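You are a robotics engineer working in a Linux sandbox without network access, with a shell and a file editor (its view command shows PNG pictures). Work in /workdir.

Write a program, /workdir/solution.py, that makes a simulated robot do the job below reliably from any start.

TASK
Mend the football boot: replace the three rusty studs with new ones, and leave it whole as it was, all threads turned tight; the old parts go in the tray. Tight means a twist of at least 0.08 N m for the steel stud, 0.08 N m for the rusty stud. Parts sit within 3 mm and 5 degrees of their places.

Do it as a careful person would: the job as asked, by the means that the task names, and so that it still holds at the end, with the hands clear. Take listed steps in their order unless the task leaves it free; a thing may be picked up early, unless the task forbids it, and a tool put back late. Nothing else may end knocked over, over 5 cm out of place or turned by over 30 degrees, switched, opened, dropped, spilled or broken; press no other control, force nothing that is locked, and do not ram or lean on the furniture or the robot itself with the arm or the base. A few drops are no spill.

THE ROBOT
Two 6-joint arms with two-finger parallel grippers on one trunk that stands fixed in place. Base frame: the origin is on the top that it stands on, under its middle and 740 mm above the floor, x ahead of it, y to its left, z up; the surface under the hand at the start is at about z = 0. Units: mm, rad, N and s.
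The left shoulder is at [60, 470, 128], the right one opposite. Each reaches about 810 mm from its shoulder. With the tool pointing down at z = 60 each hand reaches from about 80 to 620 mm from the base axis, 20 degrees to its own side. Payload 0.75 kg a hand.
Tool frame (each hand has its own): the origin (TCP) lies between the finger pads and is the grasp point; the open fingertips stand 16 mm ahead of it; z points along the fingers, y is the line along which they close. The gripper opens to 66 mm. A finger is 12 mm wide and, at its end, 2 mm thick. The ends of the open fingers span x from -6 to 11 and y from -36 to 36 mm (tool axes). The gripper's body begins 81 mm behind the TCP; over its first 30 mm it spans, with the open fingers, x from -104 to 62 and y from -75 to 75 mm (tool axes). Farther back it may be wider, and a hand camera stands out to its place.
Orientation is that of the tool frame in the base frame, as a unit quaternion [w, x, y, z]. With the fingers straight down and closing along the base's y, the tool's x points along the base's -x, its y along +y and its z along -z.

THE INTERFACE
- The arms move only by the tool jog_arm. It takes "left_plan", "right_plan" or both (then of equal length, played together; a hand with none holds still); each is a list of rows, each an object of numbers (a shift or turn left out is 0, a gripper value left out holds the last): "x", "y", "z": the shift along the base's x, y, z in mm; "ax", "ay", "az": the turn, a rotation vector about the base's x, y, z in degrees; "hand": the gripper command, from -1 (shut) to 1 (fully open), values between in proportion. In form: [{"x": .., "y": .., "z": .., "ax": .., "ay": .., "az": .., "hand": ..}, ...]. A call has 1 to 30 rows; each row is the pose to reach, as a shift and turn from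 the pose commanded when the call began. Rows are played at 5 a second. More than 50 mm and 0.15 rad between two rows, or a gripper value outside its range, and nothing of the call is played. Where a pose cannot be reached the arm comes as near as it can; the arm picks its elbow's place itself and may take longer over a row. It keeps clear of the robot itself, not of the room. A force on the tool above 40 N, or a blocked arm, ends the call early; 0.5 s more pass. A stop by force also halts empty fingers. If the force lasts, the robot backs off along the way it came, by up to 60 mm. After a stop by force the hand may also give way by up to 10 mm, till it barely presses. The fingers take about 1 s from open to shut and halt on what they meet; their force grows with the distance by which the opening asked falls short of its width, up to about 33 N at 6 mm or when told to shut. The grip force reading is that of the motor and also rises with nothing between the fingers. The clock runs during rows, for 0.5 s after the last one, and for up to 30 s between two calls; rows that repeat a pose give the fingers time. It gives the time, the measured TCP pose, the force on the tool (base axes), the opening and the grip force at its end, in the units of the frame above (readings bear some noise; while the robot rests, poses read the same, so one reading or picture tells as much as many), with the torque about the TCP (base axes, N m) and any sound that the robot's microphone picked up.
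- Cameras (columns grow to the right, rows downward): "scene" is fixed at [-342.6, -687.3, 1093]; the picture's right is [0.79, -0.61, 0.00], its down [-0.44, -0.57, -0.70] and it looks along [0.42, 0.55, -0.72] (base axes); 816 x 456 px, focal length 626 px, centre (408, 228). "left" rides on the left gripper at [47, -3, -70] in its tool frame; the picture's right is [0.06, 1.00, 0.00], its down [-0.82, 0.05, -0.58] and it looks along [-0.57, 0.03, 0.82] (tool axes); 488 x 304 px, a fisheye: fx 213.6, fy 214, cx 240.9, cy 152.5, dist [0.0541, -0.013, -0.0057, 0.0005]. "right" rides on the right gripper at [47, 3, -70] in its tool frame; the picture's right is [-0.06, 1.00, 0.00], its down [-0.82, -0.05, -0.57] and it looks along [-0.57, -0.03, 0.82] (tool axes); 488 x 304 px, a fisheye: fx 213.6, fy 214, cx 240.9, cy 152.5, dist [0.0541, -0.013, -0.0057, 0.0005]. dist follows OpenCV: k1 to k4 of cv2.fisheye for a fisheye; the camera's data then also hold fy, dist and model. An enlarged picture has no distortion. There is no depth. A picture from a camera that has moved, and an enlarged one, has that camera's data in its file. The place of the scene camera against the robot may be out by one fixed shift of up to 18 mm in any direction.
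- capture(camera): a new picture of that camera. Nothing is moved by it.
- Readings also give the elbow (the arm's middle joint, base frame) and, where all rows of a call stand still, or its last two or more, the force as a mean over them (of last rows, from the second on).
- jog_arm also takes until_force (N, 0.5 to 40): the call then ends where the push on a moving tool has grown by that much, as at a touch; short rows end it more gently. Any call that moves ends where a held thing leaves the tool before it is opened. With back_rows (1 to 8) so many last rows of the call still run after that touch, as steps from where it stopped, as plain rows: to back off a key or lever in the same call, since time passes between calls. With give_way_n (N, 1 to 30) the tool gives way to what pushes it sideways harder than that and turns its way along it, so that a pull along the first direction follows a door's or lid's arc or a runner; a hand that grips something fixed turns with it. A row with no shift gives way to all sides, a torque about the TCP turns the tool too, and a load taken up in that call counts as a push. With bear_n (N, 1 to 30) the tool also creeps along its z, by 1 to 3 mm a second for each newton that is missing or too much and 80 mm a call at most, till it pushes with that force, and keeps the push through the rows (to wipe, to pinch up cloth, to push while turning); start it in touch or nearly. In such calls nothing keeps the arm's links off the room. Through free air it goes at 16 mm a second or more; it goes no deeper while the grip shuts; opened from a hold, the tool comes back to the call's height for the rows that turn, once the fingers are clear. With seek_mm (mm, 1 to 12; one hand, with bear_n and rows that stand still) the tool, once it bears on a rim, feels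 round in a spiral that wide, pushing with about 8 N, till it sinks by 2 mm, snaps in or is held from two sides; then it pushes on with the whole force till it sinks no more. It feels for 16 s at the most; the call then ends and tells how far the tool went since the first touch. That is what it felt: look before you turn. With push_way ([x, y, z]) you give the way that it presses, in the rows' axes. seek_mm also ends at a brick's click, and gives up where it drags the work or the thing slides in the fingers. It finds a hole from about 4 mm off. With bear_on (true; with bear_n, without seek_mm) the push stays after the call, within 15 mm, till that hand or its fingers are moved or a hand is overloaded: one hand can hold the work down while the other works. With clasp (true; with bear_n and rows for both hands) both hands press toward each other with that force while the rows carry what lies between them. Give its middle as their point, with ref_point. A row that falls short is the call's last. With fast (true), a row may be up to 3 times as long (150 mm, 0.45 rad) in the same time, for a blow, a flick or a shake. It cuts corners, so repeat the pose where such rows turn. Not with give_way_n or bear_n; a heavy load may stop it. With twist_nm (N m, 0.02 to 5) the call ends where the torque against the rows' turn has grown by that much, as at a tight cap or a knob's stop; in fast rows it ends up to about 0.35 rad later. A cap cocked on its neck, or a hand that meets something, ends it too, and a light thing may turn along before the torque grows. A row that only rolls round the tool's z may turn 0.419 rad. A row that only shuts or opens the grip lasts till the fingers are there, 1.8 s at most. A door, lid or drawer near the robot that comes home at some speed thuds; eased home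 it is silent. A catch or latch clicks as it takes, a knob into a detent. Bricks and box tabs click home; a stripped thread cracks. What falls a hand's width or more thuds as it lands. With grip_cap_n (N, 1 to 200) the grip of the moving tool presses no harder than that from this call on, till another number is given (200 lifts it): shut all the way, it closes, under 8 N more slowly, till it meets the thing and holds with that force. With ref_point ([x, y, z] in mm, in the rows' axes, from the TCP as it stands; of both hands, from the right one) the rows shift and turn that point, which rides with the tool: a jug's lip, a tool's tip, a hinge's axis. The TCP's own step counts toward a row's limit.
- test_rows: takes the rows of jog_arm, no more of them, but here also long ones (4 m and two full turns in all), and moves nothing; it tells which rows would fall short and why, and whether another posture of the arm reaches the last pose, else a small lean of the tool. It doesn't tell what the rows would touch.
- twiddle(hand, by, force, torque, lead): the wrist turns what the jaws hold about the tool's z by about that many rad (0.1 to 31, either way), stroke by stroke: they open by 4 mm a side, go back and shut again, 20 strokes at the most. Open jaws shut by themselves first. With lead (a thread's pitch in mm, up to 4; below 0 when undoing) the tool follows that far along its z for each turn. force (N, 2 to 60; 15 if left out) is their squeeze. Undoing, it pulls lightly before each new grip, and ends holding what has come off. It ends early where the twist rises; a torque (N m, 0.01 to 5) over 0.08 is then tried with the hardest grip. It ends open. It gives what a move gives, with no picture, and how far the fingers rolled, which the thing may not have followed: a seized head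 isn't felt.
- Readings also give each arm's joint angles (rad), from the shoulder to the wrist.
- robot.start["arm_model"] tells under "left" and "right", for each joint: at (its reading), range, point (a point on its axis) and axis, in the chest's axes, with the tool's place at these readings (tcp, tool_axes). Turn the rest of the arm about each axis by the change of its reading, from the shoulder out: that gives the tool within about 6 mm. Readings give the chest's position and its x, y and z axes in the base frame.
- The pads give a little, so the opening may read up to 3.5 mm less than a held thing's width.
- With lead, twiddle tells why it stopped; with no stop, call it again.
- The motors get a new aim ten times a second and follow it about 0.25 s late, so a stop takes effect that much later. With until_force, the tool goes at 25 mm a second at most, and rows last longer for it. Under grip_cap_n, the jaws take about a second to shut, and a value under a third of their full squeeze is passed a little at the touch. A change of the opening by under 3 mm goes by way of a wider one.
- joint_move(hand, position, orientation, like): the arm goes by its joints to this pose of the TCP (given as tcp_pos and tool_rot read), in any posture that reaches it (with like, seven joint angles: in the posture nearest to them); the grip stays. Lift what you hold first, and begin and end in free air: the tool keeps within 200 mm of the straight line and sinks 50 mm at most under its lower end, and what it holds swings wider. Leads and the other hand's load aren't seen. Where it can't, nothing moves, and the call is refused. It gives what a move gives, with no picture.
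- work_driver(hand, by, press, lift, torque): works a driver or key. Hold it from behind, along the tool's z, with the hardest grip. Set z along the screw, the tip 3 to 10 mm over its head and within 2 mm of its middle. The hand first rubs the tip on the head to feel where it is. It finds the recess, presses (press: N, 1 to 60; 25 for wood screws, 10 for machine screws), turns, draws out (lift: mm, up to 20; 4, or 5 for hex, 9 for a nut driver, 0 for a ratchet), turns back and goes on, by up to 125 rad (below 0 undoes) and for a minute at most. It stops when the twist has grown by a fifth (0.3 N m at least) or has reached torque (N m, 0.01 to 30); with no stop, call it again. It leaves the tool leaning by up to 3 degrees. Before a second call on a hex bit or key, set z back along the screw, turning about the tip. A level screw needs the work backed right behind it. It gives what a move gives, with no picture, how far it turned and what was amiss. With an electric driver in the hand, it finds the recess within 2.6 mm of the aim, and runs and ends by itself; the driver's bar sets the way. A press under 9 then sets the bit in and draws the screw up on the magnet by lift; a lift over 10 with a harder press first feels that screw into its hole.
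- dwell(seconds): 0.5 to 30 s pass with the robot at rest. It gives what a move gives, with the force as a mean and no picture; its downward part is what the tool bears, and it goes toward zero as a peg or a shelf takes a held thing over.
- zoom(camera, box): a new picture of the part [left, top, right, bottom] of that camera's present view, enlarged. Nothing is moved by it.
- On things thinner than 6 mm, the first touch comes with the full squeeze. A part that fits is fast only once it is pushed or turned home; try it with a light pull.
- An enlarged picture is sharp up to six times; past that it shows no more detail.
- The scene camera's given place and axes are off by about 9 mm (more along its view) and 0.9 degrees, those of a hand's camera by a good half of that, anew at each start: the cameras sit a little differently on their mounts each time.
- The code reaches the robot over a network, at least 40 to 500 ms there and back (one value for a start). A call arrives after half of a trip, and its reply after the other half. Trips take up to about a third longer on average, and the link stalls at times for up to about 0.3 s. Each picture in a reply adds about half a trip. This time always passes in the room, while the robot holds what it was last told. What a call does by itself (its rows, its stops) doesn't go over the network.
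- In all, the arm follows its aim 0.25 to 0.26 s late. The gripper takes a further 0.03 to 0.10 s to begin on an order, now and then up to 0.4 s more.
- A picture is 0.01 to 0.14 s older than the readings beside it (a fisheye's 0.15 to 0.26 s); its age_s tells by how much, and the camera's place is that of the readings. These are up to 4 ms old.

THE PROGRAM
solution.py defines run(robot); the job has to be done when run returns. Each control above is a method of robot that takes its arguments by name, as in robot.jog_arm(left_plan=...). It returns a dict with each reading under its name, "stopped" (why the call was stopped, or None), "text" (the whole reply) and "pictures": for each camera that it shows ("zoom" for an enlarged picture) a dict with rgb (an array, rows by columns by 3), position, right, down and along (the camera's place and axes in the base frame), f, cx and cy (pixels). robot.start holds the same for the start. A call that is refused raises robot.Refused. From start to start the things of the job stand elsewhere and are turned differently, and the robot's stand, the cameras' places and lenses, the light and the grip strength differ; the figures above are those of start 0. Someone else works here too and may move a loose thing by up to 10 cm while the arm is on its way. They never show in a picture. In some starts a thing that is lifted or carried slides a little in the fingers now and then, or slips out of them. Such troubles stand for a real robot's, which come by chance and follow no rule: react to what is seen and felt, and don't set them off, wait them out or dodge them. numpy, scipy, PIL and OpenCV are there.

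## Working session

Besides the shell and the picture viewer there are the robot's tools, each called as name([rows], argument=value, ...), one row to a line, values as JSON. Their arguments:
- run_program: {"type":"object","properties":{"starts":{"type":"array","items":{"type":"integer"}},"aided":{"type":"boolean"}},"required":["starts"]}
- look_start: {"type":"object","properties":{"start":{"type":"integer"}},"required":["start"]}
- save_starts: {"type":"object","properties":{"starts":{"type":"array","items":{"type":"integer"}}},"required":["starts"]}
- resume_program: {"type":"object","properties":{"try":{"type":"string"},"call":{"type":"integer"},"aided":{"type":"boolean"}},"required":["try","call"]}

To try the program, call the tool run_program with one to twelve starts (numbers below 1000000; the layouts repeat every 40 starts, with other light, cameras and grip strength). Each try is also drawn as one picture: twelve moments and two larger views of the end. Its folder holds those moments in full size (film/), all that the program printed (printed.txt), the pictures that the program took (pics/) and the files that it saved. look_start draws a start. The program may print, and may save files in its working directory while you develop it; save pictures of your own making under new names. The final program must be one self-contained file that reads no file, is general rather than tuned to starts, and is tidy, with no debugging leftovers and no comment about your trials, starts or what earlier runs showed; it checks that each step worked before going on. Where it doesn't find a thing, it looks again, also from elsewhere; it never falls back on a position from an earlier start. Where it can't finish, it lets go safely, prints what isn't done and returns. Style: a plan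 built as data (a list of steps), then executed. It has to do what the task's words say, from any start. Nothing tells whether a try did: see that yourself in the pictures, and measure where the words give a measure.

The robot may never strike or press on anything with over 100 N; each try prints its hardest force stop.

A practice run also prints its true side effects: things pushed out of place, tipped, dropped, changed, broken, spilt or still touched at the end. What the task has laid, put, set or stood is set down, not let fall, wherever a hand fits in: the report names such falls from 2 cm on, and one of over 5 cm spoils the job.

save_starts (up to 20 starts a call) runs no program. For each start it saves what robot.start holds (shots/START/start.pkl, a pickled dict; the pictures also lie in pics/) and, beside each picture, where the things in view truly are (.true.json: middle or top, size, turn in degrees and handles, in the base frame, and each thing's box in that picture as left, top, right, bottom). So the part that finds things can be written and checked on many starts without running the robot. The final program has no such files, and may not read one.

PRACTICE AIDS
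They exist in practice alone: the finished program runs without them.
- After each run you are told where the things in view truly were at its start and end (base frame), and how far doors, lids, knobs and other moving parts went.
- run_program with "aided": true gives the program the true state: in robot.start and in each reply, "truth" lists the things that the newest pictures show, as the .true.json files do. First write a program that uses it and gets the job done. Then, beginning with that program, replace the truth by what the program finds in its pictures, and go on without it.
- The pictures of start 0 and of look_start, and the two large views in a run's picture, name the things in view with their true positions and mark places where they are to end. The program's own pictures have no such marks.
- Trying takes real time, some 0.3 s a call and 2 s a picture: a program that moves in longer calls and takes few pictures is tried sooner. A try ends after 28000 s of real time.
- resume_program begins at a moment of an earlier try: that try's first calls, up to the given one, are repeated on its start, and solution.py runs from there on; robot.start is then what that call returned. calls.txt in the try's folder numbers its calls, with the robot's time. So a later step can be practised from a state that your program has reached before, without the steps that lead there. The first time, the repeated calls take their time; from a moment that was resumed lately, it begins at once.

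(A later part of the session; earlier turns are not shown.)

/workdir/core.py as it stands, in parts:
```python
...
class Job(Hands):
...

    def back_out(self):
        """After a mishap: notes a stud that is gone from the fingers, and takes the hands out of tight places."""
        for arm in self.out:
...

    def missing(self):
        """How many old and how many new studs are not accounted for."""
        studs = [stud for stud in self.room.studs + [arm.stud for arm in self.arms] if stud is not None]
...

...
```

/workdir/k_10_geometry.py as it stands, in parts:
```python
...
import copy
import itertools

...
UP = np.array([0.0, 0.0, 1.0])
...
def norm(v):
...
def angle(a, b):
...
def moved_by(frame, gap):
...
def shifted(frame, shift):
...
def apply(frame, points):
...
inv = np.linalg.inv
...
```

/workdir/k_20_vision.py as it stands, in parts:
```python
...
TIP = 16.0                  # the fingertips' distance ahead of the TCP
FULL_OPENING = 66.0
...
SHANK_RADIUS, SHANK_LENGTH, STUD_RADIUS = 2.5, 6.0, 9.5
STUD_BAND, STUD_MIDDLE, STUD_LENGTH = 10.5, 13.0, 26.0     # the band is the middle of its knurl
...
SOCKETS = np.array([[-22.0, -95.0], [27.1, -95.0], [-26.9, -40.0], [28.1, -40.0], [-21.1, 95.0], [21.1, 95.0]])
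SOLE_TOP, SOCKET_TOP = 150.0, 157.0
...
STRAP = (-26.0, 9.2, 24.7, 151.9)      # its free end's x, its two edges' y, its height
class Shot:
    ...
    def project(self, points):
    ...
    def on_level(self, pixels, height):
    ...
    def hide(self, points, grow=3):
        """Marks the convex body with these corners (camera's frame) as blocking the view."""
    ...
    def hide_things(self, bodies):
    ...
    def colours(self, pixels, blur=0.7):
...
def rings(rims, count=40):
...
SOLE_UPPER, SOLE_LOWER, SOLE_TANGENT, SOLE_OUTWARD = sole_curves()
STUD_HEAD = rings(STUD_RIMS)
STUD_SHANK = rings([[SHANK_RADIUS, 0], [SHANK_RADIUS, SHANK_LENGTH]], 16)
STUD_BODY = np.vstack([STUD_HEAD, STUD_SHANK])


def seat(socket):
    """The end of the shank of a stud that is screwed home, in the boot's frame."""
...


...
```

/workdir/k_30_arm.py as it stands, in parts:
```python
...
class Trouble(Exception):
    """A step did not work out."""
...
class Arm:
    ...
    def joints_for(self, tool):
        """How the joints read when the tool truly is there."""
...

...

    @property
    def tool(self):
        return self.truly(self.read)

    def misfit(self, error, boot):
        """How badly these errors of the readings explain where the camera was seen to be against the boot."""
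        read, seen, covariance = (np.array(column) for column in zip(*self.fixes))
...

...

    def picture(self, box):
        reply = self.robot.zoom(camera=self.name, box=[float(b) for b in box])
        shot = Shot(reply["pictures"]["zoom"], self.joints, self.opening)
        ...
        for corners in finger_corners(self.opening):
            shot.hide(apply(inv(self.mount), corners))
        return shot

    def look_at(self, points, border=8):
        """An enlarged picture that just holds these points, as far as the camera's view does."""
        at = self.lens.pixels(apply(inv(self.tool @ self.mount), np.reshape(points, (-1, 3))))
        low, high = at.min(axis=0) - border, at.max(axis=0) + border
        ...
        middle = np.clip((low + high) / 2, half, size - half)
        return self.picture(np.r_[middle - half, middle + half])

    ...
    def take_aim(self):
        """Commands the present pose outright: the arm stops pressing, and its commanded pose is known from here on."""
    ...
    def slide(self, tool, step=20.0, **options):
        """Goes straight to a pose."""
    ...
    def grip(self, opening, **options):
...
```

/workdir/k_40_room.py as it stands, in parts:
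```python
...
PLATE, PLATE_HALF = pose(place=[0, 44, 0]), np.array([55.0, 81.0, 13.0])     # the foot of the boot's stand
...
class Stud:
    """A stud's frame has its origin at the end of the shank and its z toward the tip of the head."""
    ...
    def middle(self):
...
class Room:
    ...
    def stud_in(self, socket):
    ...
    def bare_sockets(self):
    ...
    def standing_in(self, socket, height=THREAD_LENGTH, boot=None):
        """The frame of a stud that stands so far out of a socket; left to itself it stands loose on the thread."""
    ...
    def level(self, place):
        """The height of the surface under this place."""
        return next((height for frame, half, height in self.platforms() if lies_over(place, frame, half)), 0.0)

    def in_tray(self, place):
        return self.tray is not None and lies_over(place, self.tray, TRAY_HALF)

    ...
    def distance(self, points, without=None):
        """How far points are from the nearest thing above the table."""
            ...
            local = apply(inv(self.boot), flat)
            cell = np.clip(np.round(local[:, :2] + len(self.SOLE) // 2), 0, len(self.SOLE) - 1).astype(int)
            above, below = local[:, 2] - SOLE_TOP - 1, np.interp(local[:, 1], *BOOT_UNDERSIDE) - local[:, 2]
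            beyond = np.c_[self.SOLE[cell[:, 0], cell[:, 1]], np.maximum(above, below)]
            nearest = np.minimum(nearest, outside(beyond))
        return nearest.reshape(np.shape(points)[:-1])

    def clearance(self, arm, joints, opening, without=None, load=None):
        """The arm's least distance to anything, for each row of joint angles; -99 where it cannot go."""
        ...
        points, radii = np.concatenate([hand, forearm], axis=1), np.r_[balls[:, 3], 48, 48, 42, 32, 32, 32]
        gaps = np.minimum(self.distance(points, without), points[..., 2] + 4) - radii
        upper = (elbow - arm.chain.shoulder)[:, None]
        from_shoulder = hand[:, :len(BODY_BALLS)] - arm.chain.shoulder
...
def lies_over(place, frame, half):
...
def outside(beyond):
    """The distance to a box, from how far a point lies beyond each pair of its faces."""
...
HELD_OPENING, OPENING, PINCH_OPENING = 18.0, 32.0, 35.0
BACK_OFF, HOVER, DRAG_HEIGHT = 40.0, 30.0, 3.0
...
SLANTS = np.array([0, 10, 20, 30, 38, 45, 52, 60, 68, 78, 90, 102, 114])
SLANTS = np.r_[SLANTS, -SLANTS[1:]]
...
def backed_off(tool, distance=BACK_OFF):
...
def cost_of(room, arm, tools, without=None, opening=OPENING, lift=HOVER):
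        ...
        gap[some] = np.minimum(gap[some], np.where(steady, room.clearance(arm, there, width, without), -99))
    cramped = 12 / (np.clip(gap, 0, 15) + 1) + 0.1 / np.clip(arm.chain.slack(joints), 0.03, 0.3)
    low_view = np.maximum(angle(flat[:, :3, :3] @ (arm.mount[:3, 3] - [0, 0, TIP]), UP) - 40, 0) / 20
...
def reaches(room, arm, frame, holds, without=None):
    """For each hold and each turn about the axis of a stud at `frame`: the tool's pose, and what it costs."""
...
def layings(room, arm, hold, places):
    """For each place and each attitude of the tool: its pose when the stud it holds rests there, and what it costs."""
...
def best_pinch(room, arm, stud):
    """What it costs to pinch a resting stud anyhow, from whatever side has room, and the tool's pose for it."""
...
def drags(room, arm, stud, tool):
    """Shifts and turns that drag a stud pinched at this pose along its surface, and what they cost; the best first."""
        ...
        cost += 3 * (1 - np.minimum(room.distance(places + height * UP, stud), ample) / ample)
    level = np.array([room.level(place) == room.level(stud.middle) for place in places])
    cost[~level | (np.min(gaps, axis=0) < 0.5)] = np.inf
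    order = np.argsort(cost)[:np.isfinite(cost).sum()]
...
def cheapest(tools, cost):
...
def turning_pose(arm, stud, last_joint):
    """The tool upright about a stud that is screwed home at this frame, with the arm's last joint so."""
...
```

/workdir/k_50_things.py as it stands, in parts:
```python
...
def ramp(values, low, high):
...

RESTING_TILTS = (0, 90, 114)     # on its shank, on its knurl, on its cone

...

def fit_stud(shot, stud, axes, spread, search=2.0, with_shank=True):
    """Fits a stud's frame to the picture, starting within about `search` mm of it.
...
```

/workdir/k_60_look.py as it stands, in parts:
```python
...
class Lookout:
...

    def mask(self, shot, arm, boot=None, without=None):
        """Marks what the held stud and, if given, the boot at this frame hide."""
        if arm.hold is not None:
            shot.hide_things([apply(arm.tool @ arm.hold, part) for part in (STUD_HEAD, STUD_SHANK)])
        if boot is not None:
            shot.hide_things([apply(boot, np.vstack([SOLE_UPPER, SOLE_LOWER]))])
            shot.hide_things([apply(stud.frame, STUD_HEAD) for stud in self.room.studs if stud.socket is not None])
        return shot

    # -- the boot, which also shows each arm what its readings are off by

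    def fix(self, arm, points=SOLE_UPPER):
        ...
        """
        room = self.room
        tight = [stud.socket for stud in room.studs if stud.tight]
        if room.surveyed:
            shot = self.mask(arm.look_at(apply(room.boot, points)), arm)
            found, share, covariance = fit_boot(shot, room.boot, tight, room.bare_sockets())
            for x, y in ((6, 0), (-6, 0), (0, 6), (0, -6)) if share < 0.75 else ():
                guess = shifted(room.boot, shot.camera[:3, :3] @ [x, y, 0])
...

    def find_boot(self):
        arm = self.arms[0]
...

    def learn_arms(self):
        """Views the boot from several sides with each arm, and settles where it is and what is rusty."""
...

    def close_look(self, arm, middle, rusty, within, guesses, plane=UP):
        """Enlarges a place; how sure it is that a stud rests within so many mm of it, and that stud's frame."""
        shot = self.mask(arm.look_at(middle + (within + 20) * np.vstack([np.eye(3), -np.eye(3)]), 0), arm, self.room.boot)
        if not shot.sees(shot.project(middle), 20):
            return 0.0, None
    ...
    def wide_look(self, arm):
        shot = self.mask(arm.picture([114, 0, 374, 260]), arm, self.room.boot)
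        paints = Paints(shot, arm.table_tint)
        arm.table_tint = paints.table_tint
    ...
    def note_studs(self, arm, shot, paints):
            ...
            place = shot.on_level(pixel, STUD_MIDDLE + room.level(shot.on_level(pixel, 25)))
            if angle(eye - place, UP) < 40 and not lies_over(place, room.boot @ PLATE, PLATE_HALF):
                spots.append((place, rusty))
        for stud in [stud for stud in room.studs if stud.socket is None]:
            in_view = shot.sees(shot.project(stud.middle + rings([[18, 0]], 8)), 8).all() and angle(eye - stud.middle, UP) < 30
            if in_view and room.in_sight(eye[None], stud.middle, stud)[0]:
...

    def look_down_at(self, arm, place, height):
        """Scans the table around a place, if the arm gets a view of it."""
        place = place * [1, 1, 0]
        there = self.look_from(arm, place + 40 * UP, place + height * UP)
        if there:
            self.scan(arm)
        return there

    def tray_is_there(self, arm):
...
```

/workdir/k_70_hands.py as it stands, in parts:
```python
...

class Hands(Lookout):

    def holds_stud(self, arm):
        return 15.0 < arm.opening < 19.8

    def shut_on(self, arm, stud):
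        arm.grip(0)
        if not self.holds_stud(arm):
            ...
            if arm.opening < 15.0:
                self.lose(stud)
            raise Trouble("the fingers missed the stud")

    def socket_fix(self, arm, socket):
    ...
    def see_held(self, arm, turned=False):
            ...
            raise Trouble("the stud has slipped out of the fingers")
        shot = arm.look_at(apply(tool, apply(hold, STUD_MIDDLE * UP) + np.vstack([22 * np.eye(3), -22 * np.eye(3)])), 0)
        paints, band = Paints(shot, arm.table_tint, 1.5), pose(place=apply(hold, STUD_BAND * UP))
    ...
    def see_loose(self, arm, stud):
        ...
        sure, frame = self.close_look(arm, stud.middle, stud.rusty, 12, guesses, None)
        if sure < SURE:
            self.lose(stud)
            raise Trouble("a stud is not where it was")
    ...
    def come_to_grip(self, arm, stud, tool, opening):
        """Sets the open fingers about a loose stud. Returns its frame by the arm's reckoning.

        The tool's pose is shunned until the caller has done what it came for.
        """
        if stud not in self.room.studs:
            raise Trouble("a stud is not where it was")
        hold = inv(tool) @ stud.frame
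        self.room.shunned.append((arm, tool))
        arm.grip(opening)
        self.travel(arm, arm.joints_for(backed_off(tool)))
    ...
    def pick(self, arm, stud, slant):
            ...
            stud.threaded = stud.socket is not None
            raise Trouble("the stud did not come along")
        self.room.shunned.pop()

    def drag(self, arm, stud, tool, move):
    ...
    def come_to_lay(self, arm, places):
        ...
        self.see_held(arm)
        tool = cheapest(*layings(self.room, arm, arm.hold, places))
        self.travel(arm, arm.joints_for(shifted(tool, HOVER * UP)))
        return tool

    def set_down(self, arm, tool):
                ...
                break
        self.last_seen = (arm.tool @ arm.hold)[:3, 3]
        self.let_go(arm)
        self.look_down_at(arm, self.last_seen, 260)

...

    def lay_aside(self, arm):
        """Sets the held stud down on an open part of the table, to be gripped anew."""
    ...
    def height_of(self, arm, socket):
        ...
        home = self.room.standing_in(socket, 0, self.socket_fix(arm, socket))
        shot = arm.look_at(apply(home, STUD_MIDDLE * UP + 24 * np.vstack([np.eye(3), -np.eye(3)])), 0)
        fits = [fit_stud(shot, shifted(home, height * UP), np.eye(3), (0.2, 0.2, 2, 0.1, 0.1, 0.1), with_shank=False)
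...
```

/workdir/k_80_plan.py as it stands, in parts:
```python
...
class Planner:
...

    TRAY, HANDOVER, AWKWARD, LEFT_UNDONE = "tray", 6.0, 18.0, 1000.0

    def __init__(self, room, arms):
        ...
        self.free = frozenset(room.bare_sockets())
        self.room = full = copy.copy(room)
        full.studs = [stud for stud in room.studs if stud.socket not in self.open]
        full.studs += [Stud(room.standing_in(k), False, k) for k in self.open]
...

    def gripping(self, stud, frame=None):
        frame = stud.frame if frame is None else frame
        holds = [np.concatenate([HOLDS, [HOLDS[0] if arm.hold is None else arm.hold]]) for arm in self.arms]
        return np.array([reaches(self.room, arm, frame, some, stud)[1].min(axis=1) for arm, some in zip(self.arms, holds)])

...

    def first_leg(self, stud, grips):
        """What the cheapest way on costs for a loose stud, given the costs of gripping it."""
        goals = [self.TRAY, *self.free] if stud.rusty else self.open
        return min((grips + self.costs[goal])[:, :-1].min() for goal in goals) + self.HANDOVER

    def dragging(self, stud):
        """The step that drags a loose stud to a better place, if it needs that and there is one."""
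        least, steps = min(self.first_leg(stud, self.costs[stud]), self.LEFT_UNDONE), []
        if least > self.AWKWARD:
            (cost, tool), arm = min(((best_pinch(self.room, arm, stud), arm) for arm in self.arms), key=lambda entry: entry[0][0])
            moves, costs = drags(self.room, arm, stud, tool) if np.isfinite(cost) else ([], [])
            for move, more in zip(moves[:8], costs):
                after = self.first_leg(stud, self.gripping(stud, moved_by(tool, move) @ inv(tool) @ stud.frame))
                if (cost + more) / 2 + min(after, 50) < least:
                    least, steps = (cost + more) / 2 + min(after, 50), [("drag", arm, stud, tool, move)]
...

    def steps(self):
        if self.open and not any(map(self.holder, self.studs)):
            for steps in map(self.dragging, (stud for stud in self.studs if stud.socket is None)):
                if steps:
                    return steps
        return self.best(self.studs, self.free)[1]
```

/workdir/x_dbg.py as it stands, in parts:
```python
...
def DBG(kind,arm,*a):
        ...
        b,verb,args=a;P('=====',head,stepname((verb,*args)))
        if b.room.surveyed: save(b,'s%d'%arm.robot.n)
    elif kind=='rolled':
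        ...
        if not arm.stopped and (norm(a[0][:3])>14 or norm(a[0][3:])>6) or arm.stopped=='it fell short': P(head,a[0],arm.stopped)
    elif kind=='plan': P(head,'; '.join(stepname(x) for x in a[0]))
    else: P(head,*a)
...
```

```bash
cd /workdir && cp -r k_*.py v/ && python3 - <<'E'
def sub(f,*pairs):
    s=open(f).read()
    for a,b in zip(pairs[::2],pairs[1::2]):
        assert s.count(a)==1,(f,a,s.count(a))
        s=s.replace(a,b)
    open(f,'w').write(s)

sub('k_40_room.py',
'''    @property
    def done(self):''','''    @property
    def on_sole(self):
        return self.socket is None and self.middle[2] > SOLE_TOP

    @property
    def done(self):''',
'''        """The height of the surface under this place."""
''','''        """The height of the surface under this place."""
        if place[2] > SOLE_TOP and self.beside_sole(apply(inv(self.boot), place)) < -12:
            return SOLE_TOP
''',
'''    def in_tray(self, place):''','''    def beside_sole(self, local):
        """How far points in the boot's frame lie outside the sole's rim, as seen from above."""
        cell = np.clip(np.round(local[..., :2] + len(self.SOLE) // 2), 0, len(self.SOLE) - 1).astype(int)
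        return self.SOLE[cell[..., 0], cell[..., 1]]

    def in_front_of(self, place):
        """Convex bodies that cover what of the boot may hide this place from above."""
        bodies = [apply(stud.frame, STUD_HEAD) for stud in self.studs if stud.socket is not None]
        return bodies + [apply(self.boot, np.vstack([SOLE_UPPER, SOLE_LOWER]))] * int(place[2] < SOLE_TOP)

    def in_tray(self, place):''',
'''            cell = np.clip(np.round(local[:, :2] + len(self.SOLE) // 2), 0, len(self.SOLE) - 1).astype(int)
            above,''','''            above,''',
'''            beyond = np.c_[self.SOLE[cell[:, 0], cell[:, 1]], np.maximum(above, below)]
            nearest = np.minimum(nearest, outside(beyond))
''','''            nearest = np.minimum(nearest, outside(np.c_[self.beside_sole(local), np.maximum(above, below)]))
''',
'''        gaps = np.minimum(self.distance(points, without), points[..., 2] + 4) - radii
''','''        over_table = points[..., 2] - radii     # the table's height is known better than anything else
        gaps = np.minimum(self.distance(points, without) - radii, np.minimum(over_table + 4, 2.5 * over_table - 2))
''',
'''    cramped = 12 / (np.clip(gap, 0, 15) + 1) + 0.1''','''    cramped = np.interp(gap, (1, 3.5, 7, 15), (14, 2.7, 1.5, 0.75)) + 0.1''',
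'''    level = np.array([room.level(place) == room.level(stud.middle) for place in places])
''','''    level = np.abs([room.level(place) for place in places] - apply(stud.frame, STUD_BODY)[:, 2].min()) < 7
''')

sub('k_50_things.py',
'''RESTING_TILTS = (0, 90, 114)     # on its shank, on its knurl, on its cone''',
'''RESTING_TILTS = (0, 38, 90, 114)     # on its shank, on shank and knurl, on its knurl, on its cone''',
'''def fit_stud(shot, stud, axes''','''def hole_shows(shot, socket):
    """Whether the dark hole of a socket shows; `socket` is the middle of its top."""
    hole, boss = (shot.project(socket + rings(rims, 12)) for rims in ([[0, -2], [1.2, -2], [2.4, -2]], [[7, 0]]))
    return shot.colours(hole[None])[..., 0].min() < 0.5 * np.percentile(shot.colours(boss[None])[..., 0], 75)


def sole_spots(shot, paints, boot):
    """The places at which the smooth sole is rough with edges, and whether there is rust; the roughest first."""
    smooth = np.zeros_like(shot.hidden)
    cv2.fillPoly(smooth, [shot.project(apply(boot, SOLE_UPPER - 4 * SOLE_OUTWARD)).astype(np.int32)], 1)
    smooth[shot.hidden > 0] = 0
    mm = shot.focal[0] / (shot.camera[2, 3] - SOLE_TOP)
    light = np.log(cv2.GaussianBlur(shot.rgb.min(axis=2).astype(np.float32), (0, 0), 0.6 * mm) + 12)
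    disc = cv2.getStructuringElement(cv2.MORPH_ELLIPSE, (int(26 * mm) | 1,) * 2)
    rough, rust = (cv2.filter2D(smooth * image, -1, disc / disc.sum())
                   for image in (ramp(mm * np.hypot(*np.gradient(light)), 0.015, 0.04), paints.rust))
    while rough.max() > 0.3:
        row, column = np.unravel_index(rough.argmax(), rough.shape)
        cv2.circle(rough, (int(column), int(row)), int(16 * mm), 0, -1)
        yield shot.on_level([column + 0.5, row + 0.5], SOLE_TOP + 11), rust[row, column] > 0.1


def fit_stud(shot, stud, axes''')

sub('k_30_arm.py',
'''    def picture(self, box):
''','''    def picture(self, box, hide_load=True):
''',
'''            shot.hide(apply(inv(self.mount), corners))
        return shot

    def look_at(self, points, border=8):''','''            shot.hide(apply(inv(self.mount), corners))
        if hide_load and self.hold is not None:
            shot.hide_things([apply(self.tool @ self.hold, part) for part in (STUD_HEAD, STUD_SHANK)])
        return shot

    def look_at(self, points, border=8, hide_load=True):''',
'''        return self.picture(np.r_[middle - half, middle + half])''','''        return self.picture(np.r_[middle - half, middle + half], hide_load)''')

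sub('k_20_vision.py',
'''def seat(socket):''','''def cube(middle, half):
    """Points that span a ball about a place."""
    return middle + half * np.vstack([np.eye(3), -np.eye(3)])


def seat(socket):''',
'''STUD_BODY = np.vstack([STUD_HEAD, STUD_SHANK])
''','''STUD_BODY = np.vstack([STUD_HEAD, STUD_SHANK])
BOSS = rings([[10.5, -1], [10.5, SHANK_LENGTH]])     # about a seat
STRAP_BODY = np.array(list(itertools.product((STRAP[0], 40), STRAP[1:3], (SOLE_TOP, STRAP[3]))))
''')
sub('k_20_vision.py','def cube(middle, half):','def around(middle, radius):','middle + half * np','middle + radius * np')

sub('k_60_look.py',
'''    def mask(self, shot, arm, boot=None, without=None):
        """Marks what the held stud and, if given, the boot at this frame hide."""
        if arm.hold is not None:
            shot.hide_things([apply(arm.tool @ arm.hold, part) for part in (STUD_HEAD, STUD_SHANK)])
        if boot is not None:
            shot.hide_things([apply(boot, np.vstack([SOLE_UPPER, SOLE_LOWER]))])
            shot.hide_things([apply(stud.frame, STUD_HEAD) for stud in self.room.studs if stud.socket is not None])
        return shot

''','',
'''self.mask(arm.look_at(apply(room.boot, points)), arm)''','''arm.look_at(apply(room.boot, points))''',
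'''within, guesses, plane=UP):''','''within, guesses, plane=UP, known=()):''',
'''        shot = self.mask(arm.look_at(middle + (within + 20) * np.vstack([np.eye(3), -np.eye(3)]), 0), arm, self.room.boot)
''','''        shot = arm.look_at(around(middle, within + 20), 0)
        shot.hide_things([*self.room.in_front_of(middle), *known])
''',
'''        shot = self.mask(arm.picture([114, 0, 374, 260]), arm, self.room.boot)
''','''        shot = arm.picture([114, 0, 374, 260])
        shot.hide_things(self.room.in_front_of(np.zeros(3)))
''',
'''and not lies_over(place, room.boot @ PLATE, PLATE_HALF):
''','''and not lies_over(place, room.boot @ PLATE, PLATE_HALF):
''',
'''        for stud in [stud for stud in room.studs if stud.socket is None]:
''','''        for stud in [stud for stud in room.studs if stud.middle[2] < SOLE_TOP]:
''',
'''    def look_down_at(self, arm, place, height):
        """Scans the table around a place, if the arm gets a view of it."""
        place = place * [1, 1, 0]
        there = self.look_from(arm, place + 40 * UP, place + height * UP)
        if there:
            self.scan(arm)
        return there
''','''    def scan_sole(self, arm):
        """Takes in studs that have fallen onto the sole or into a socket."""
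        room = self.room
        shot, boot = self.fix(arm)
        if shot is None:
            return
        unsure = [k for k in room.bare_sockets() if not hole_shows(shot, apply(boot, [*SOCKETS[k], SOCKET_TOP]))]
        known = [apply(boot, BOSS + seat(k)) for k in range(len(SOCKETS)) if k not in unsure]
        known += [apply(stud.frame, STUD_HEAD) for stud in room.studs if stud.middle[2] > SOLE_TOP]
        shot.hide_things([*known, apply(boot, STRAP_BODY)])
        for place, rusty in sole_spots(shot, Paints(shot, arm.table_tint), boot):
            sockets = {k: room.standing_in(k, boot=boot) for k in unsure if norm(apply(boot, seat(k)) - place) < 20}
            if self.stud_near(place, 15) is None:
                guesses = all_restings(np.r_[place[:2], SOLE_TOP]) + list(sockets.values())
                sure, frame = self.close_look(arm, place, rusty, 12, guesses, known=known)
                if sure > SURE and self.stud_near(apply(frame, STUD_MIDDLE * UP), 15.5) is None:
                    stud = Stud(frame, rusty)
                    for k, standing in sockets.items():
                        if norm(stud.middle - apply(standing, STUD_MIDDLE * UP)) < 7 and angle(frame[:3, 2], UP) < 15:
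                            stud.frame, stud.socket = room.standing_in(k), k
                    room.studs.append(stud)

    def look_down_at(self, arm, place, height):
        """Scans the table, or the sole, around a place from this far above it, if the arm gets a view of it."""
        on_sole = place[2] >= SOLE_TOP
        place = place if on_sole else place * [1, 1, 0]
        there = self.look_from(arm, place if on_sole else place + 40 * UP, place + height * UP)
        if there:
            if arm.stud is None:
                arm.grip(FULL_OPENING)
            (self.scan_sole if on_sole else self.scan)(arm)
        return there
''')

sub('k_70_hands.py',
'''arm.look_at(apply(tool, apply(hold, STUD_MIDDLE * UP) + np.vstack([22 * np.eye(3), -22 * np.eye(3)])), 0)''',
'''arm.look_at(apply(tool, around(apply(hold, STUD_MIDDLE * UP), 22)), 0, hide_load=False)''',
'''        if sure < SURE:
            self.lose''','''        if sure < SURE - 0.08:
            self.lose''',
'''apply(home, STUD_MIDDLE * UP + 24 * np.vstack([np.eye(3), -np.eye(3)]))''','''apply(home, around(STUD_MIDDLE * UP, 24))''',
'''        """Sets the open fingers about a loose stud. Returns its frame by the arm's reckoning.

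        The tool's pose is shunned until the caller has done what it came for.
        """
''','''        """Sets the open fingers about a loose stud. Returns its frame by the arm's reckoning."""
''',
'''        self.room.shunned.append((arm, tool))
        arm.grip(opening)''','''        self.attempt = arm, tool
        arm.grip(opening)''',
'''            raise Trouble("the stud did not come along")
        self.room.shunned.pop()
''','''            raise Trouble("the stud did not come along")
''',
'''        self.lose(stud)
        low = arm.tool
''','''        self.room.shunned.append(self.attempt)     # should the stud stay behind, the next pinch is another one
        self.lose(stud)
        low = arm.tool
''',
'''        room.shunned.append((arm, tool))
        self.travel''','''        self.attempt = arm, tool
        self.travel''',
'''                room.shunned.pop()
''','',
'''        tool = cheapest(*layings(self.room, arm, arm.hold, places))
''','''        tool = cheapest(*layings(self.room, arm, arm.hold, places))
        self.attempt = arm, tool
''',
'''        self.last_seen = (arm.tool @ arm.hold)[:3, 3]
        self.let_go(arm)
''','''        self.last_seen, self.attempt = (arm.tool @ arm.hold)[:3, 3], None
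        self.let_go(arm)
''',
'''        room = self.room
        arm.grip(OPENING)
        self.travel(arm, arm.joints_for(backed_off(turning_pose(arm, room.standing_in(socket, 0), last_joint))))
''','''        room = self.room
        tool = turning_pose(arm, room.standing_in(socket, 0), last_joint)
        self.attempt = arm, tool
        arm.grip(OPENING)
        self.travel(arm, arm.joints_for(backed_off(tool)))
''',
'''class Hands(Lookout):
''','''class Hands(Lookout):

    def __init__(self, robot):
        super().__init__(robot)
        self.attempt = None              # the arm and the pose of its tool at which the present step grips or lets go
        self.last_seen = np.zeros(3)     # where to look first for what is missing
''')

sub('k_80_plan.py',
'''        self.room = full = copy.copy(room)
''','''        self.present, self.room = room, copy.copy(room)
        full = self.room
''',
'''    def gripping(self, stud, frame=None):
        frame = stud.frame if frame is None else frame
''','''    def gripping(self, stud, frame=None):
        frame, room = stud.frame if frame is None else frame, self.present if stud.on_sole else self.room
''',
'''reaches(self.room, arm, frame, some, stud)''','''reaches(room, arm, frame, some, stud)''',
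'''    def first_leg(self, stud, grips):
        """What the cheapest way on costs for a loose stud, given the costs of gripping it."""
        goals = [self.TRAY, *self.free] if stud.rusty else self.open
        return min((grips + self.costs[goal])[:, :-1].min() for goal in goals) + self.HANDOVER

    def dragging(self, stud):
        """The step that drags a loose stud to a better place, if it needs that and there is one."""
        least, steps = min(self.first_leg(stud, self.costs[stud]), self.LEFT_UNDONE), []
        if least > self.AWKWARD:
            (cost, tool), arm = min(((best_pinch(self.room, arm, stud), arm) for arm in self.arms), key=lambda entry: entry[0][0])
            moves, costs = drags(self.room, arm, stud, tool) if np.isfinite(cost) else ([], [])
            for move, more in zip(moves[:8], costs):
                after = self.first_leg(stud, self.gripping(stud, moved_by(tool, move) @ inv(tool) @ stud.frame))
''','''    def first_legs(self, stud, grips):
        """What the cheapest way on costs after each way of gripping a loose stud. It may be laid aside at a price."""
        goals = [self.TRAY, *self.free] if stud.rusty else self.open
        onward = np.minimum.reduce([np.full_like(grips, self.ASIDE), *(grips * 0 + self.costs[goal] for goal in goals)])
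        return (grips + onward)[:, :-1] + self.HANDOVER

    def dragging(self, stud):
        """The step that drags a loose stud to a better place, if it needs that and there is one."""
        room = self.present if stud.on_sole else self.room
        least, steps = min(self.first_legs(stud, self.costs[stud]).min(), self.LEFT_UNDONE), []
        if least > self.AWKWARD + self.ASIDE * stud.on_sole:
            (cost, tool), arm = min(((best_pinch(room, arm, stud), arm) for arm in self.arms), key=lambda entry: entry[0][0])
            moves, costs = drags(room, arm, stud, tool) if np.isfinite(cost) else ([], [])
            for move, more in zip(moves[:8], costs):
                after = self.first_legs(stud, self.gripping(stud, moved_by(tool, move) @ inv(tool) @ stud.frame)).min()
''',
'''    def steps(self):
        if self.open and not any(map(self.holder, self.studs)):
            for steps in map(self.dragging, (stud for stud in self.studs if stud.socket is None)):
                if steps:
                    return steps
        return self.best(self.studs, self.free)[1]
''','''    def taking_up(self, stud):
        """The step that picks a loose stud up; where it goes is planned when it is in the hand."""
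        cost = self.first_legs(stud, self.costs[stud])
        row, column = np.unravel_index(cost.argmin(), cost.shape)
        return [("pick", self.arms[row], stud, SLANTS[column])] if np.isfinite(cost.min()) else []

    def steps(self):
        """The whole plan; or just its first step, where the rest depends on how that turns out."""
        loose = [stud for stud in self.studs if stud.socket is None and (stud.rusty or self.open or stud.on_sole)]
        if any(map(self.holder, self.studs)):
            loose = []
        for stud in sorted(loose, key=lambda stud: not stud.on_sole):
            steps = self.dragging(stud) or stud.on_sole and self.taking_up(stud)
            if steps:
                return steps
        return self.best(self.studs, self.free)[1] or next(filter(None, map(self.taking_up, loose)), [])
''',
'''TRAY, HANDOVER, AWKWARD, LEFT_UNDONE = "tray", 6.0, 18.0, 1000.0''','''TRAY, HANDOVER, AWKWARD, ASIDE, LEFT_UNDONE = "tray", 6.0, 18.0, 25.0, 1000.0''')
sub('k_80_plan.py','''        onward = np.minimum.reduce([np.full_like(grips, self.ASIDE), *(grips * 0 + self.costs[goal] for goal in goals)])
''','''        onward = functools.reduce(np.minimum, (self.costs[goal] for goal in goals), self.ASIDE)
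''')
sub('k_10_geometry.py','import itertools','import functools\nimport itertools')
E
cat > k_90_job.py <<'E'


# ---------------------------------------------------------------------------------------------
# The job.
# ---------------------------------------------------------------------------------------------

OPENING_STEPS = [("ready",), ("find_boot",), ("learn_arms",), ("survey",), ("count_old",)]
CLOSING_STEPS = [("recount_tray",)]
MOST_PLANS = 40


class Job(Hands):

    def __init__(self, robot):
        super().__init__(robot)
        self.old_count = None
        self.counted = False     # whether the tray has been gone over since the last piece of work
        self.chance = np.random.default_rng(0)

    def count_old(self):
        self.old_count = sum(stud.rusty for stud in self.room.studs)
        self.last_seen = self.room.boot[:3, 3]

    def recount_tray(self):
        """Forgets what the tray was seen to hold, and looks again."""
        if self.room.tray is not None:
            self.room.studs = [stud for stud in self.room.studs if not stud.in_tray]
            self.seen_in_tray, self.last_seen = 0, self.room.tray[:3, 3]
        self.search()
        self.counted = True

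    def missing(self):
        """How many old and how many new studs are not accounted for."""
        studs = [stud for stud in self.room.studs + [arm.stud for arm in self.arms] if stud is not None]
        old = self.seen_in_tray + sum(stud.rusty and not stud.in_tray for stud in studs)
        return max(0, self.old_count - old), max(0, len(SOCKETS) - sum(not stud.rusty for stud in studs))

    def search(self):
        """Looks over the table and the sole, first near the last mishap, till all that is needed has been found."""
        table = [[x, y, 0] for x in (110, 250, 390) for y in range(-480, 361, 140)]
        sole = apply(self.room.boot, [[0, y, SOLE_TOP] for y in (-90, -30, 30, 90)])
        places = np.vstack([table, sole])
        places[:, :2] += self.chance.uniform(-30, 30, (len(places), 2))
        places = np.vstack([self.last_seen * [1, 1, 0], places])
        for place in places[np.argsort(norm(places - self.last_seen))]:
            if self.room.tray is not None and not any(self.missing()):
                return
            for arm in sorted(self.arms, key=lambda arm: norm(arm.chain.shoulder - place) - 150 * (arm in self.out)):
                if self.look_down_at(arm, place, 330 - 0.6 * place[2]):
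                    break

    def back_out(self):
        """After a mishap: notes a stud that is gone from the fingers, and takes the hands out of tight places."""
        for arm in self.out:
            arm.take_aim()
            if arm.stud is not None and not self.holds_stud(arm):
                self.last_seen = apply(arm.tool, TIP * UP)
                arm.stud = arm.hold = self.attempt = None
            if arm.stud is None and 12 < arm.opening < OPENING - 2:
                arm.grip(OPENING)
            ways = [backed_off(arm.tool, HOVER), shifted(arm.tool, HOVER * UP)][::1 if arm.stud is None else -1]
            now, *gaps = self.room.clearance(arm, arm.joints_for(np.array([arm.tool, *ways])), arm.opening, load=arm.hold)
            ways = [way for way, gap in zip(ways, gaps) if gap > np.clip(now, -20, 5)]
            if now < 20 and ways:
                arm.slide(ways[0], 10)
        if self.attempt is not None:
            self.room.shunned.append(self.attempt)
        self.attempt = None

    def plan(self):
        """The steps to take next, from what is known now; none when nothing is left that can be done."""
        if self.old_count is None:
            return OPENING_STEPS
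        self.search()
        steps = Planner(self.room, self.arms).steps()
        self.counted &= not steps
        return steps or ([] if self.counted else CLOSING_STEPS)

    def execute(self, steps):
        for verb, *arguments in steps:
            DBG('step', self.arms[0], self, verb, arguments)
            getattr(self, verb)(*arguments)
            self.attempt = None

    def work(self):
        """Plans and executes; after any mishap it backs out and plans anew."""
        mishap = False
        for _ in range(MOST_PLANS):
            try:
                if mishap:
                    mishap = False
                    self.back_out()
                steps = self.plan()
                DBG('plan', self.arms[0], steps)
                if not steps:
                    return
                self.execute(steps)
            except Exception as trouble:
                print("Planning anew:", trouble)
                DBG('TROUBLE', self.arms[0], trouble)
                mishap = True

    def clear_hands(self):
        """Sets down what is still held, and takes both arms aside."""
        steps = [("back_out",)] + [("lay_aside", arm) for arm in self.arms if arm.stud is not None]
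        for step in steps + [("park", arm) for arm in self.arms]:
            try:
                self.execute([step])
            except Exception as trouble:
                print("While clearing the hands:", trouble)

    def report(self):
        if self.old_count is None:
            return print("Not done: the boot was not made out, and nothing was changed.")
        studs = [self.room.stud_in(socket) for socket in range(len(SOCKETS))]
        faults = [(sum(stud is None for stud in studs), "sockets are empty"),
                  (sum(stud.rusty for stud in studs if stud), "old studs are still in the boot"),
                  (sum(not stud.rusty and not stud.tight for stud in studs if stud), "new studs are not tight"),
                  (self.old_count - self.seen_in_tray, "old studs are not seen in the tray")]
        faults = [f"{count} {fault}" for count, fault in faults if count > 0]
        print("Not done: " + ", ".join(faults) if faults else "Done: the new studs are tight and the old ones lie in the tray.")


def run(robot):
    job = Job(robot)
    job.work()
    job.clear_hands()
    job.report()
E
cat > x_5.py <<'E'
_run=run
def run(robot):
    try: _run(Spy(robot))
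    except Exception: P(traceback.format_exc());_print('CRASH')
    dump()
E
python3 - <<'E'
s=open('/workdir/x_dbg.py').read()
s=s.replace("    elif kind=='plan':","    elif kind=='TROUBLE':\n        P(head,a[0])\n        if not isinstance(a[0],Trouble): P(traceback.format_exc());_print('BUG')\n    elif kind=='plan':")
s=s.replace("if b.room.surveyed: save","if b.room.surveyed and verb not in('park','back_out'): save")
open('/workdir/x_dbg.py','w').write(s)
E
python3 build.py; cat pl.py; grep -n "mask(" k_*.py
```

```text
from feas import *
def name(st): return ' '.join((a.name[0] if isinstance(a,Arm) else 's' if isinstance(a,Stud) else 'T%s'%a[:3,2].round(1) if np.ndim(a)==2 else str(a)) for a in st).replace('lay_in_tray','TRAY').replace('unscrew','U').replace('screw_in','S').replace('put_in','in')
rng=np.random.default_rng(int(sys.argv[1]))
for s in map(int,sys.argv[2:]) if len(sys.argv)>2 else range(40):
    arms,room,loose=world(s);arms=arms[::-1];room.block=room.boot@pose(place=[20,-275,0])
    for t in loose: room.studs.append(Stud(resting(t['centre'][:2]+[0],rng.uniform(0,360),min(RESTING_TILTS,key=lambda a:abs(a-t['tilt']))),False))
    t=time.time();p=Planner(room,arms);steps=p.steps();c=0
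    print(s,len(loose),room.tray is not None,'%.0f %.1fs'%(c,time.time()-t),'; '.join(name(x) for x in steps))
```

```bash
cd /workdir && ls && wc -l k_*.py && cat build.py
```

```text
__pycache__
ba.py
ba0.pkl
ba1.pkl
ba2.pkl
ba2.py
ba3.py
ba4.py
ba5.py
build.py
core.py
dev.py
err.pkl
err.py
err2.py
err3.py
feas.py
fr.py
fr2.py
fr3.py
k_10_geometry.py
k_20_vision.py
k_30_arm.py
k_40_room.py
k_50_things.py
k_60_look.py
k_70_hands.py
k_80_plan.py
k_90_job.py
lg.sh
mont.py
ov.py
pics
pl.py
plot.py
rs.npy
rs.py
runs
sc.py
sc2.py
shots
so.py
solution.py
st.py
start0
sv.py
t1.py
t10.py
t11.py
t12.py
t13.py
t14.py
t15.py
t2.py
t3.py
t4.py
t5.py
t6.py
t7.py
t8.py
t9.py
tab.py
tri.py
tri2.py
v
x_1.py
x_2.py
x_3.py
x_4.py
x_5.py
x_6.py
x_7.py
x_8.py
x_9.py
x_common.py
x_dbg.py
x_err.py
   159 k_10_geometry.py
   285 k_20_vision.py
   225 k_30_arm.py
   348 k_40_room.py
   305 k_50_things.py
   263 k_60_look.py
   277 k_70_hands.py
   130 k_80_plan.py
   128 k_90_job.py
  2120 total
import glob,sys
lib=''.join(open(f).read() for f in sorted(glob.glob('/workdir/k_*.py')))
open('/workdir/core.py','w').write(lib)
if len(sys.argv)>1: open('/workdir/solution.py','w').write(lib+''.join(open(f).read() for f in sys.argv[1:] if f!='final'))
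```

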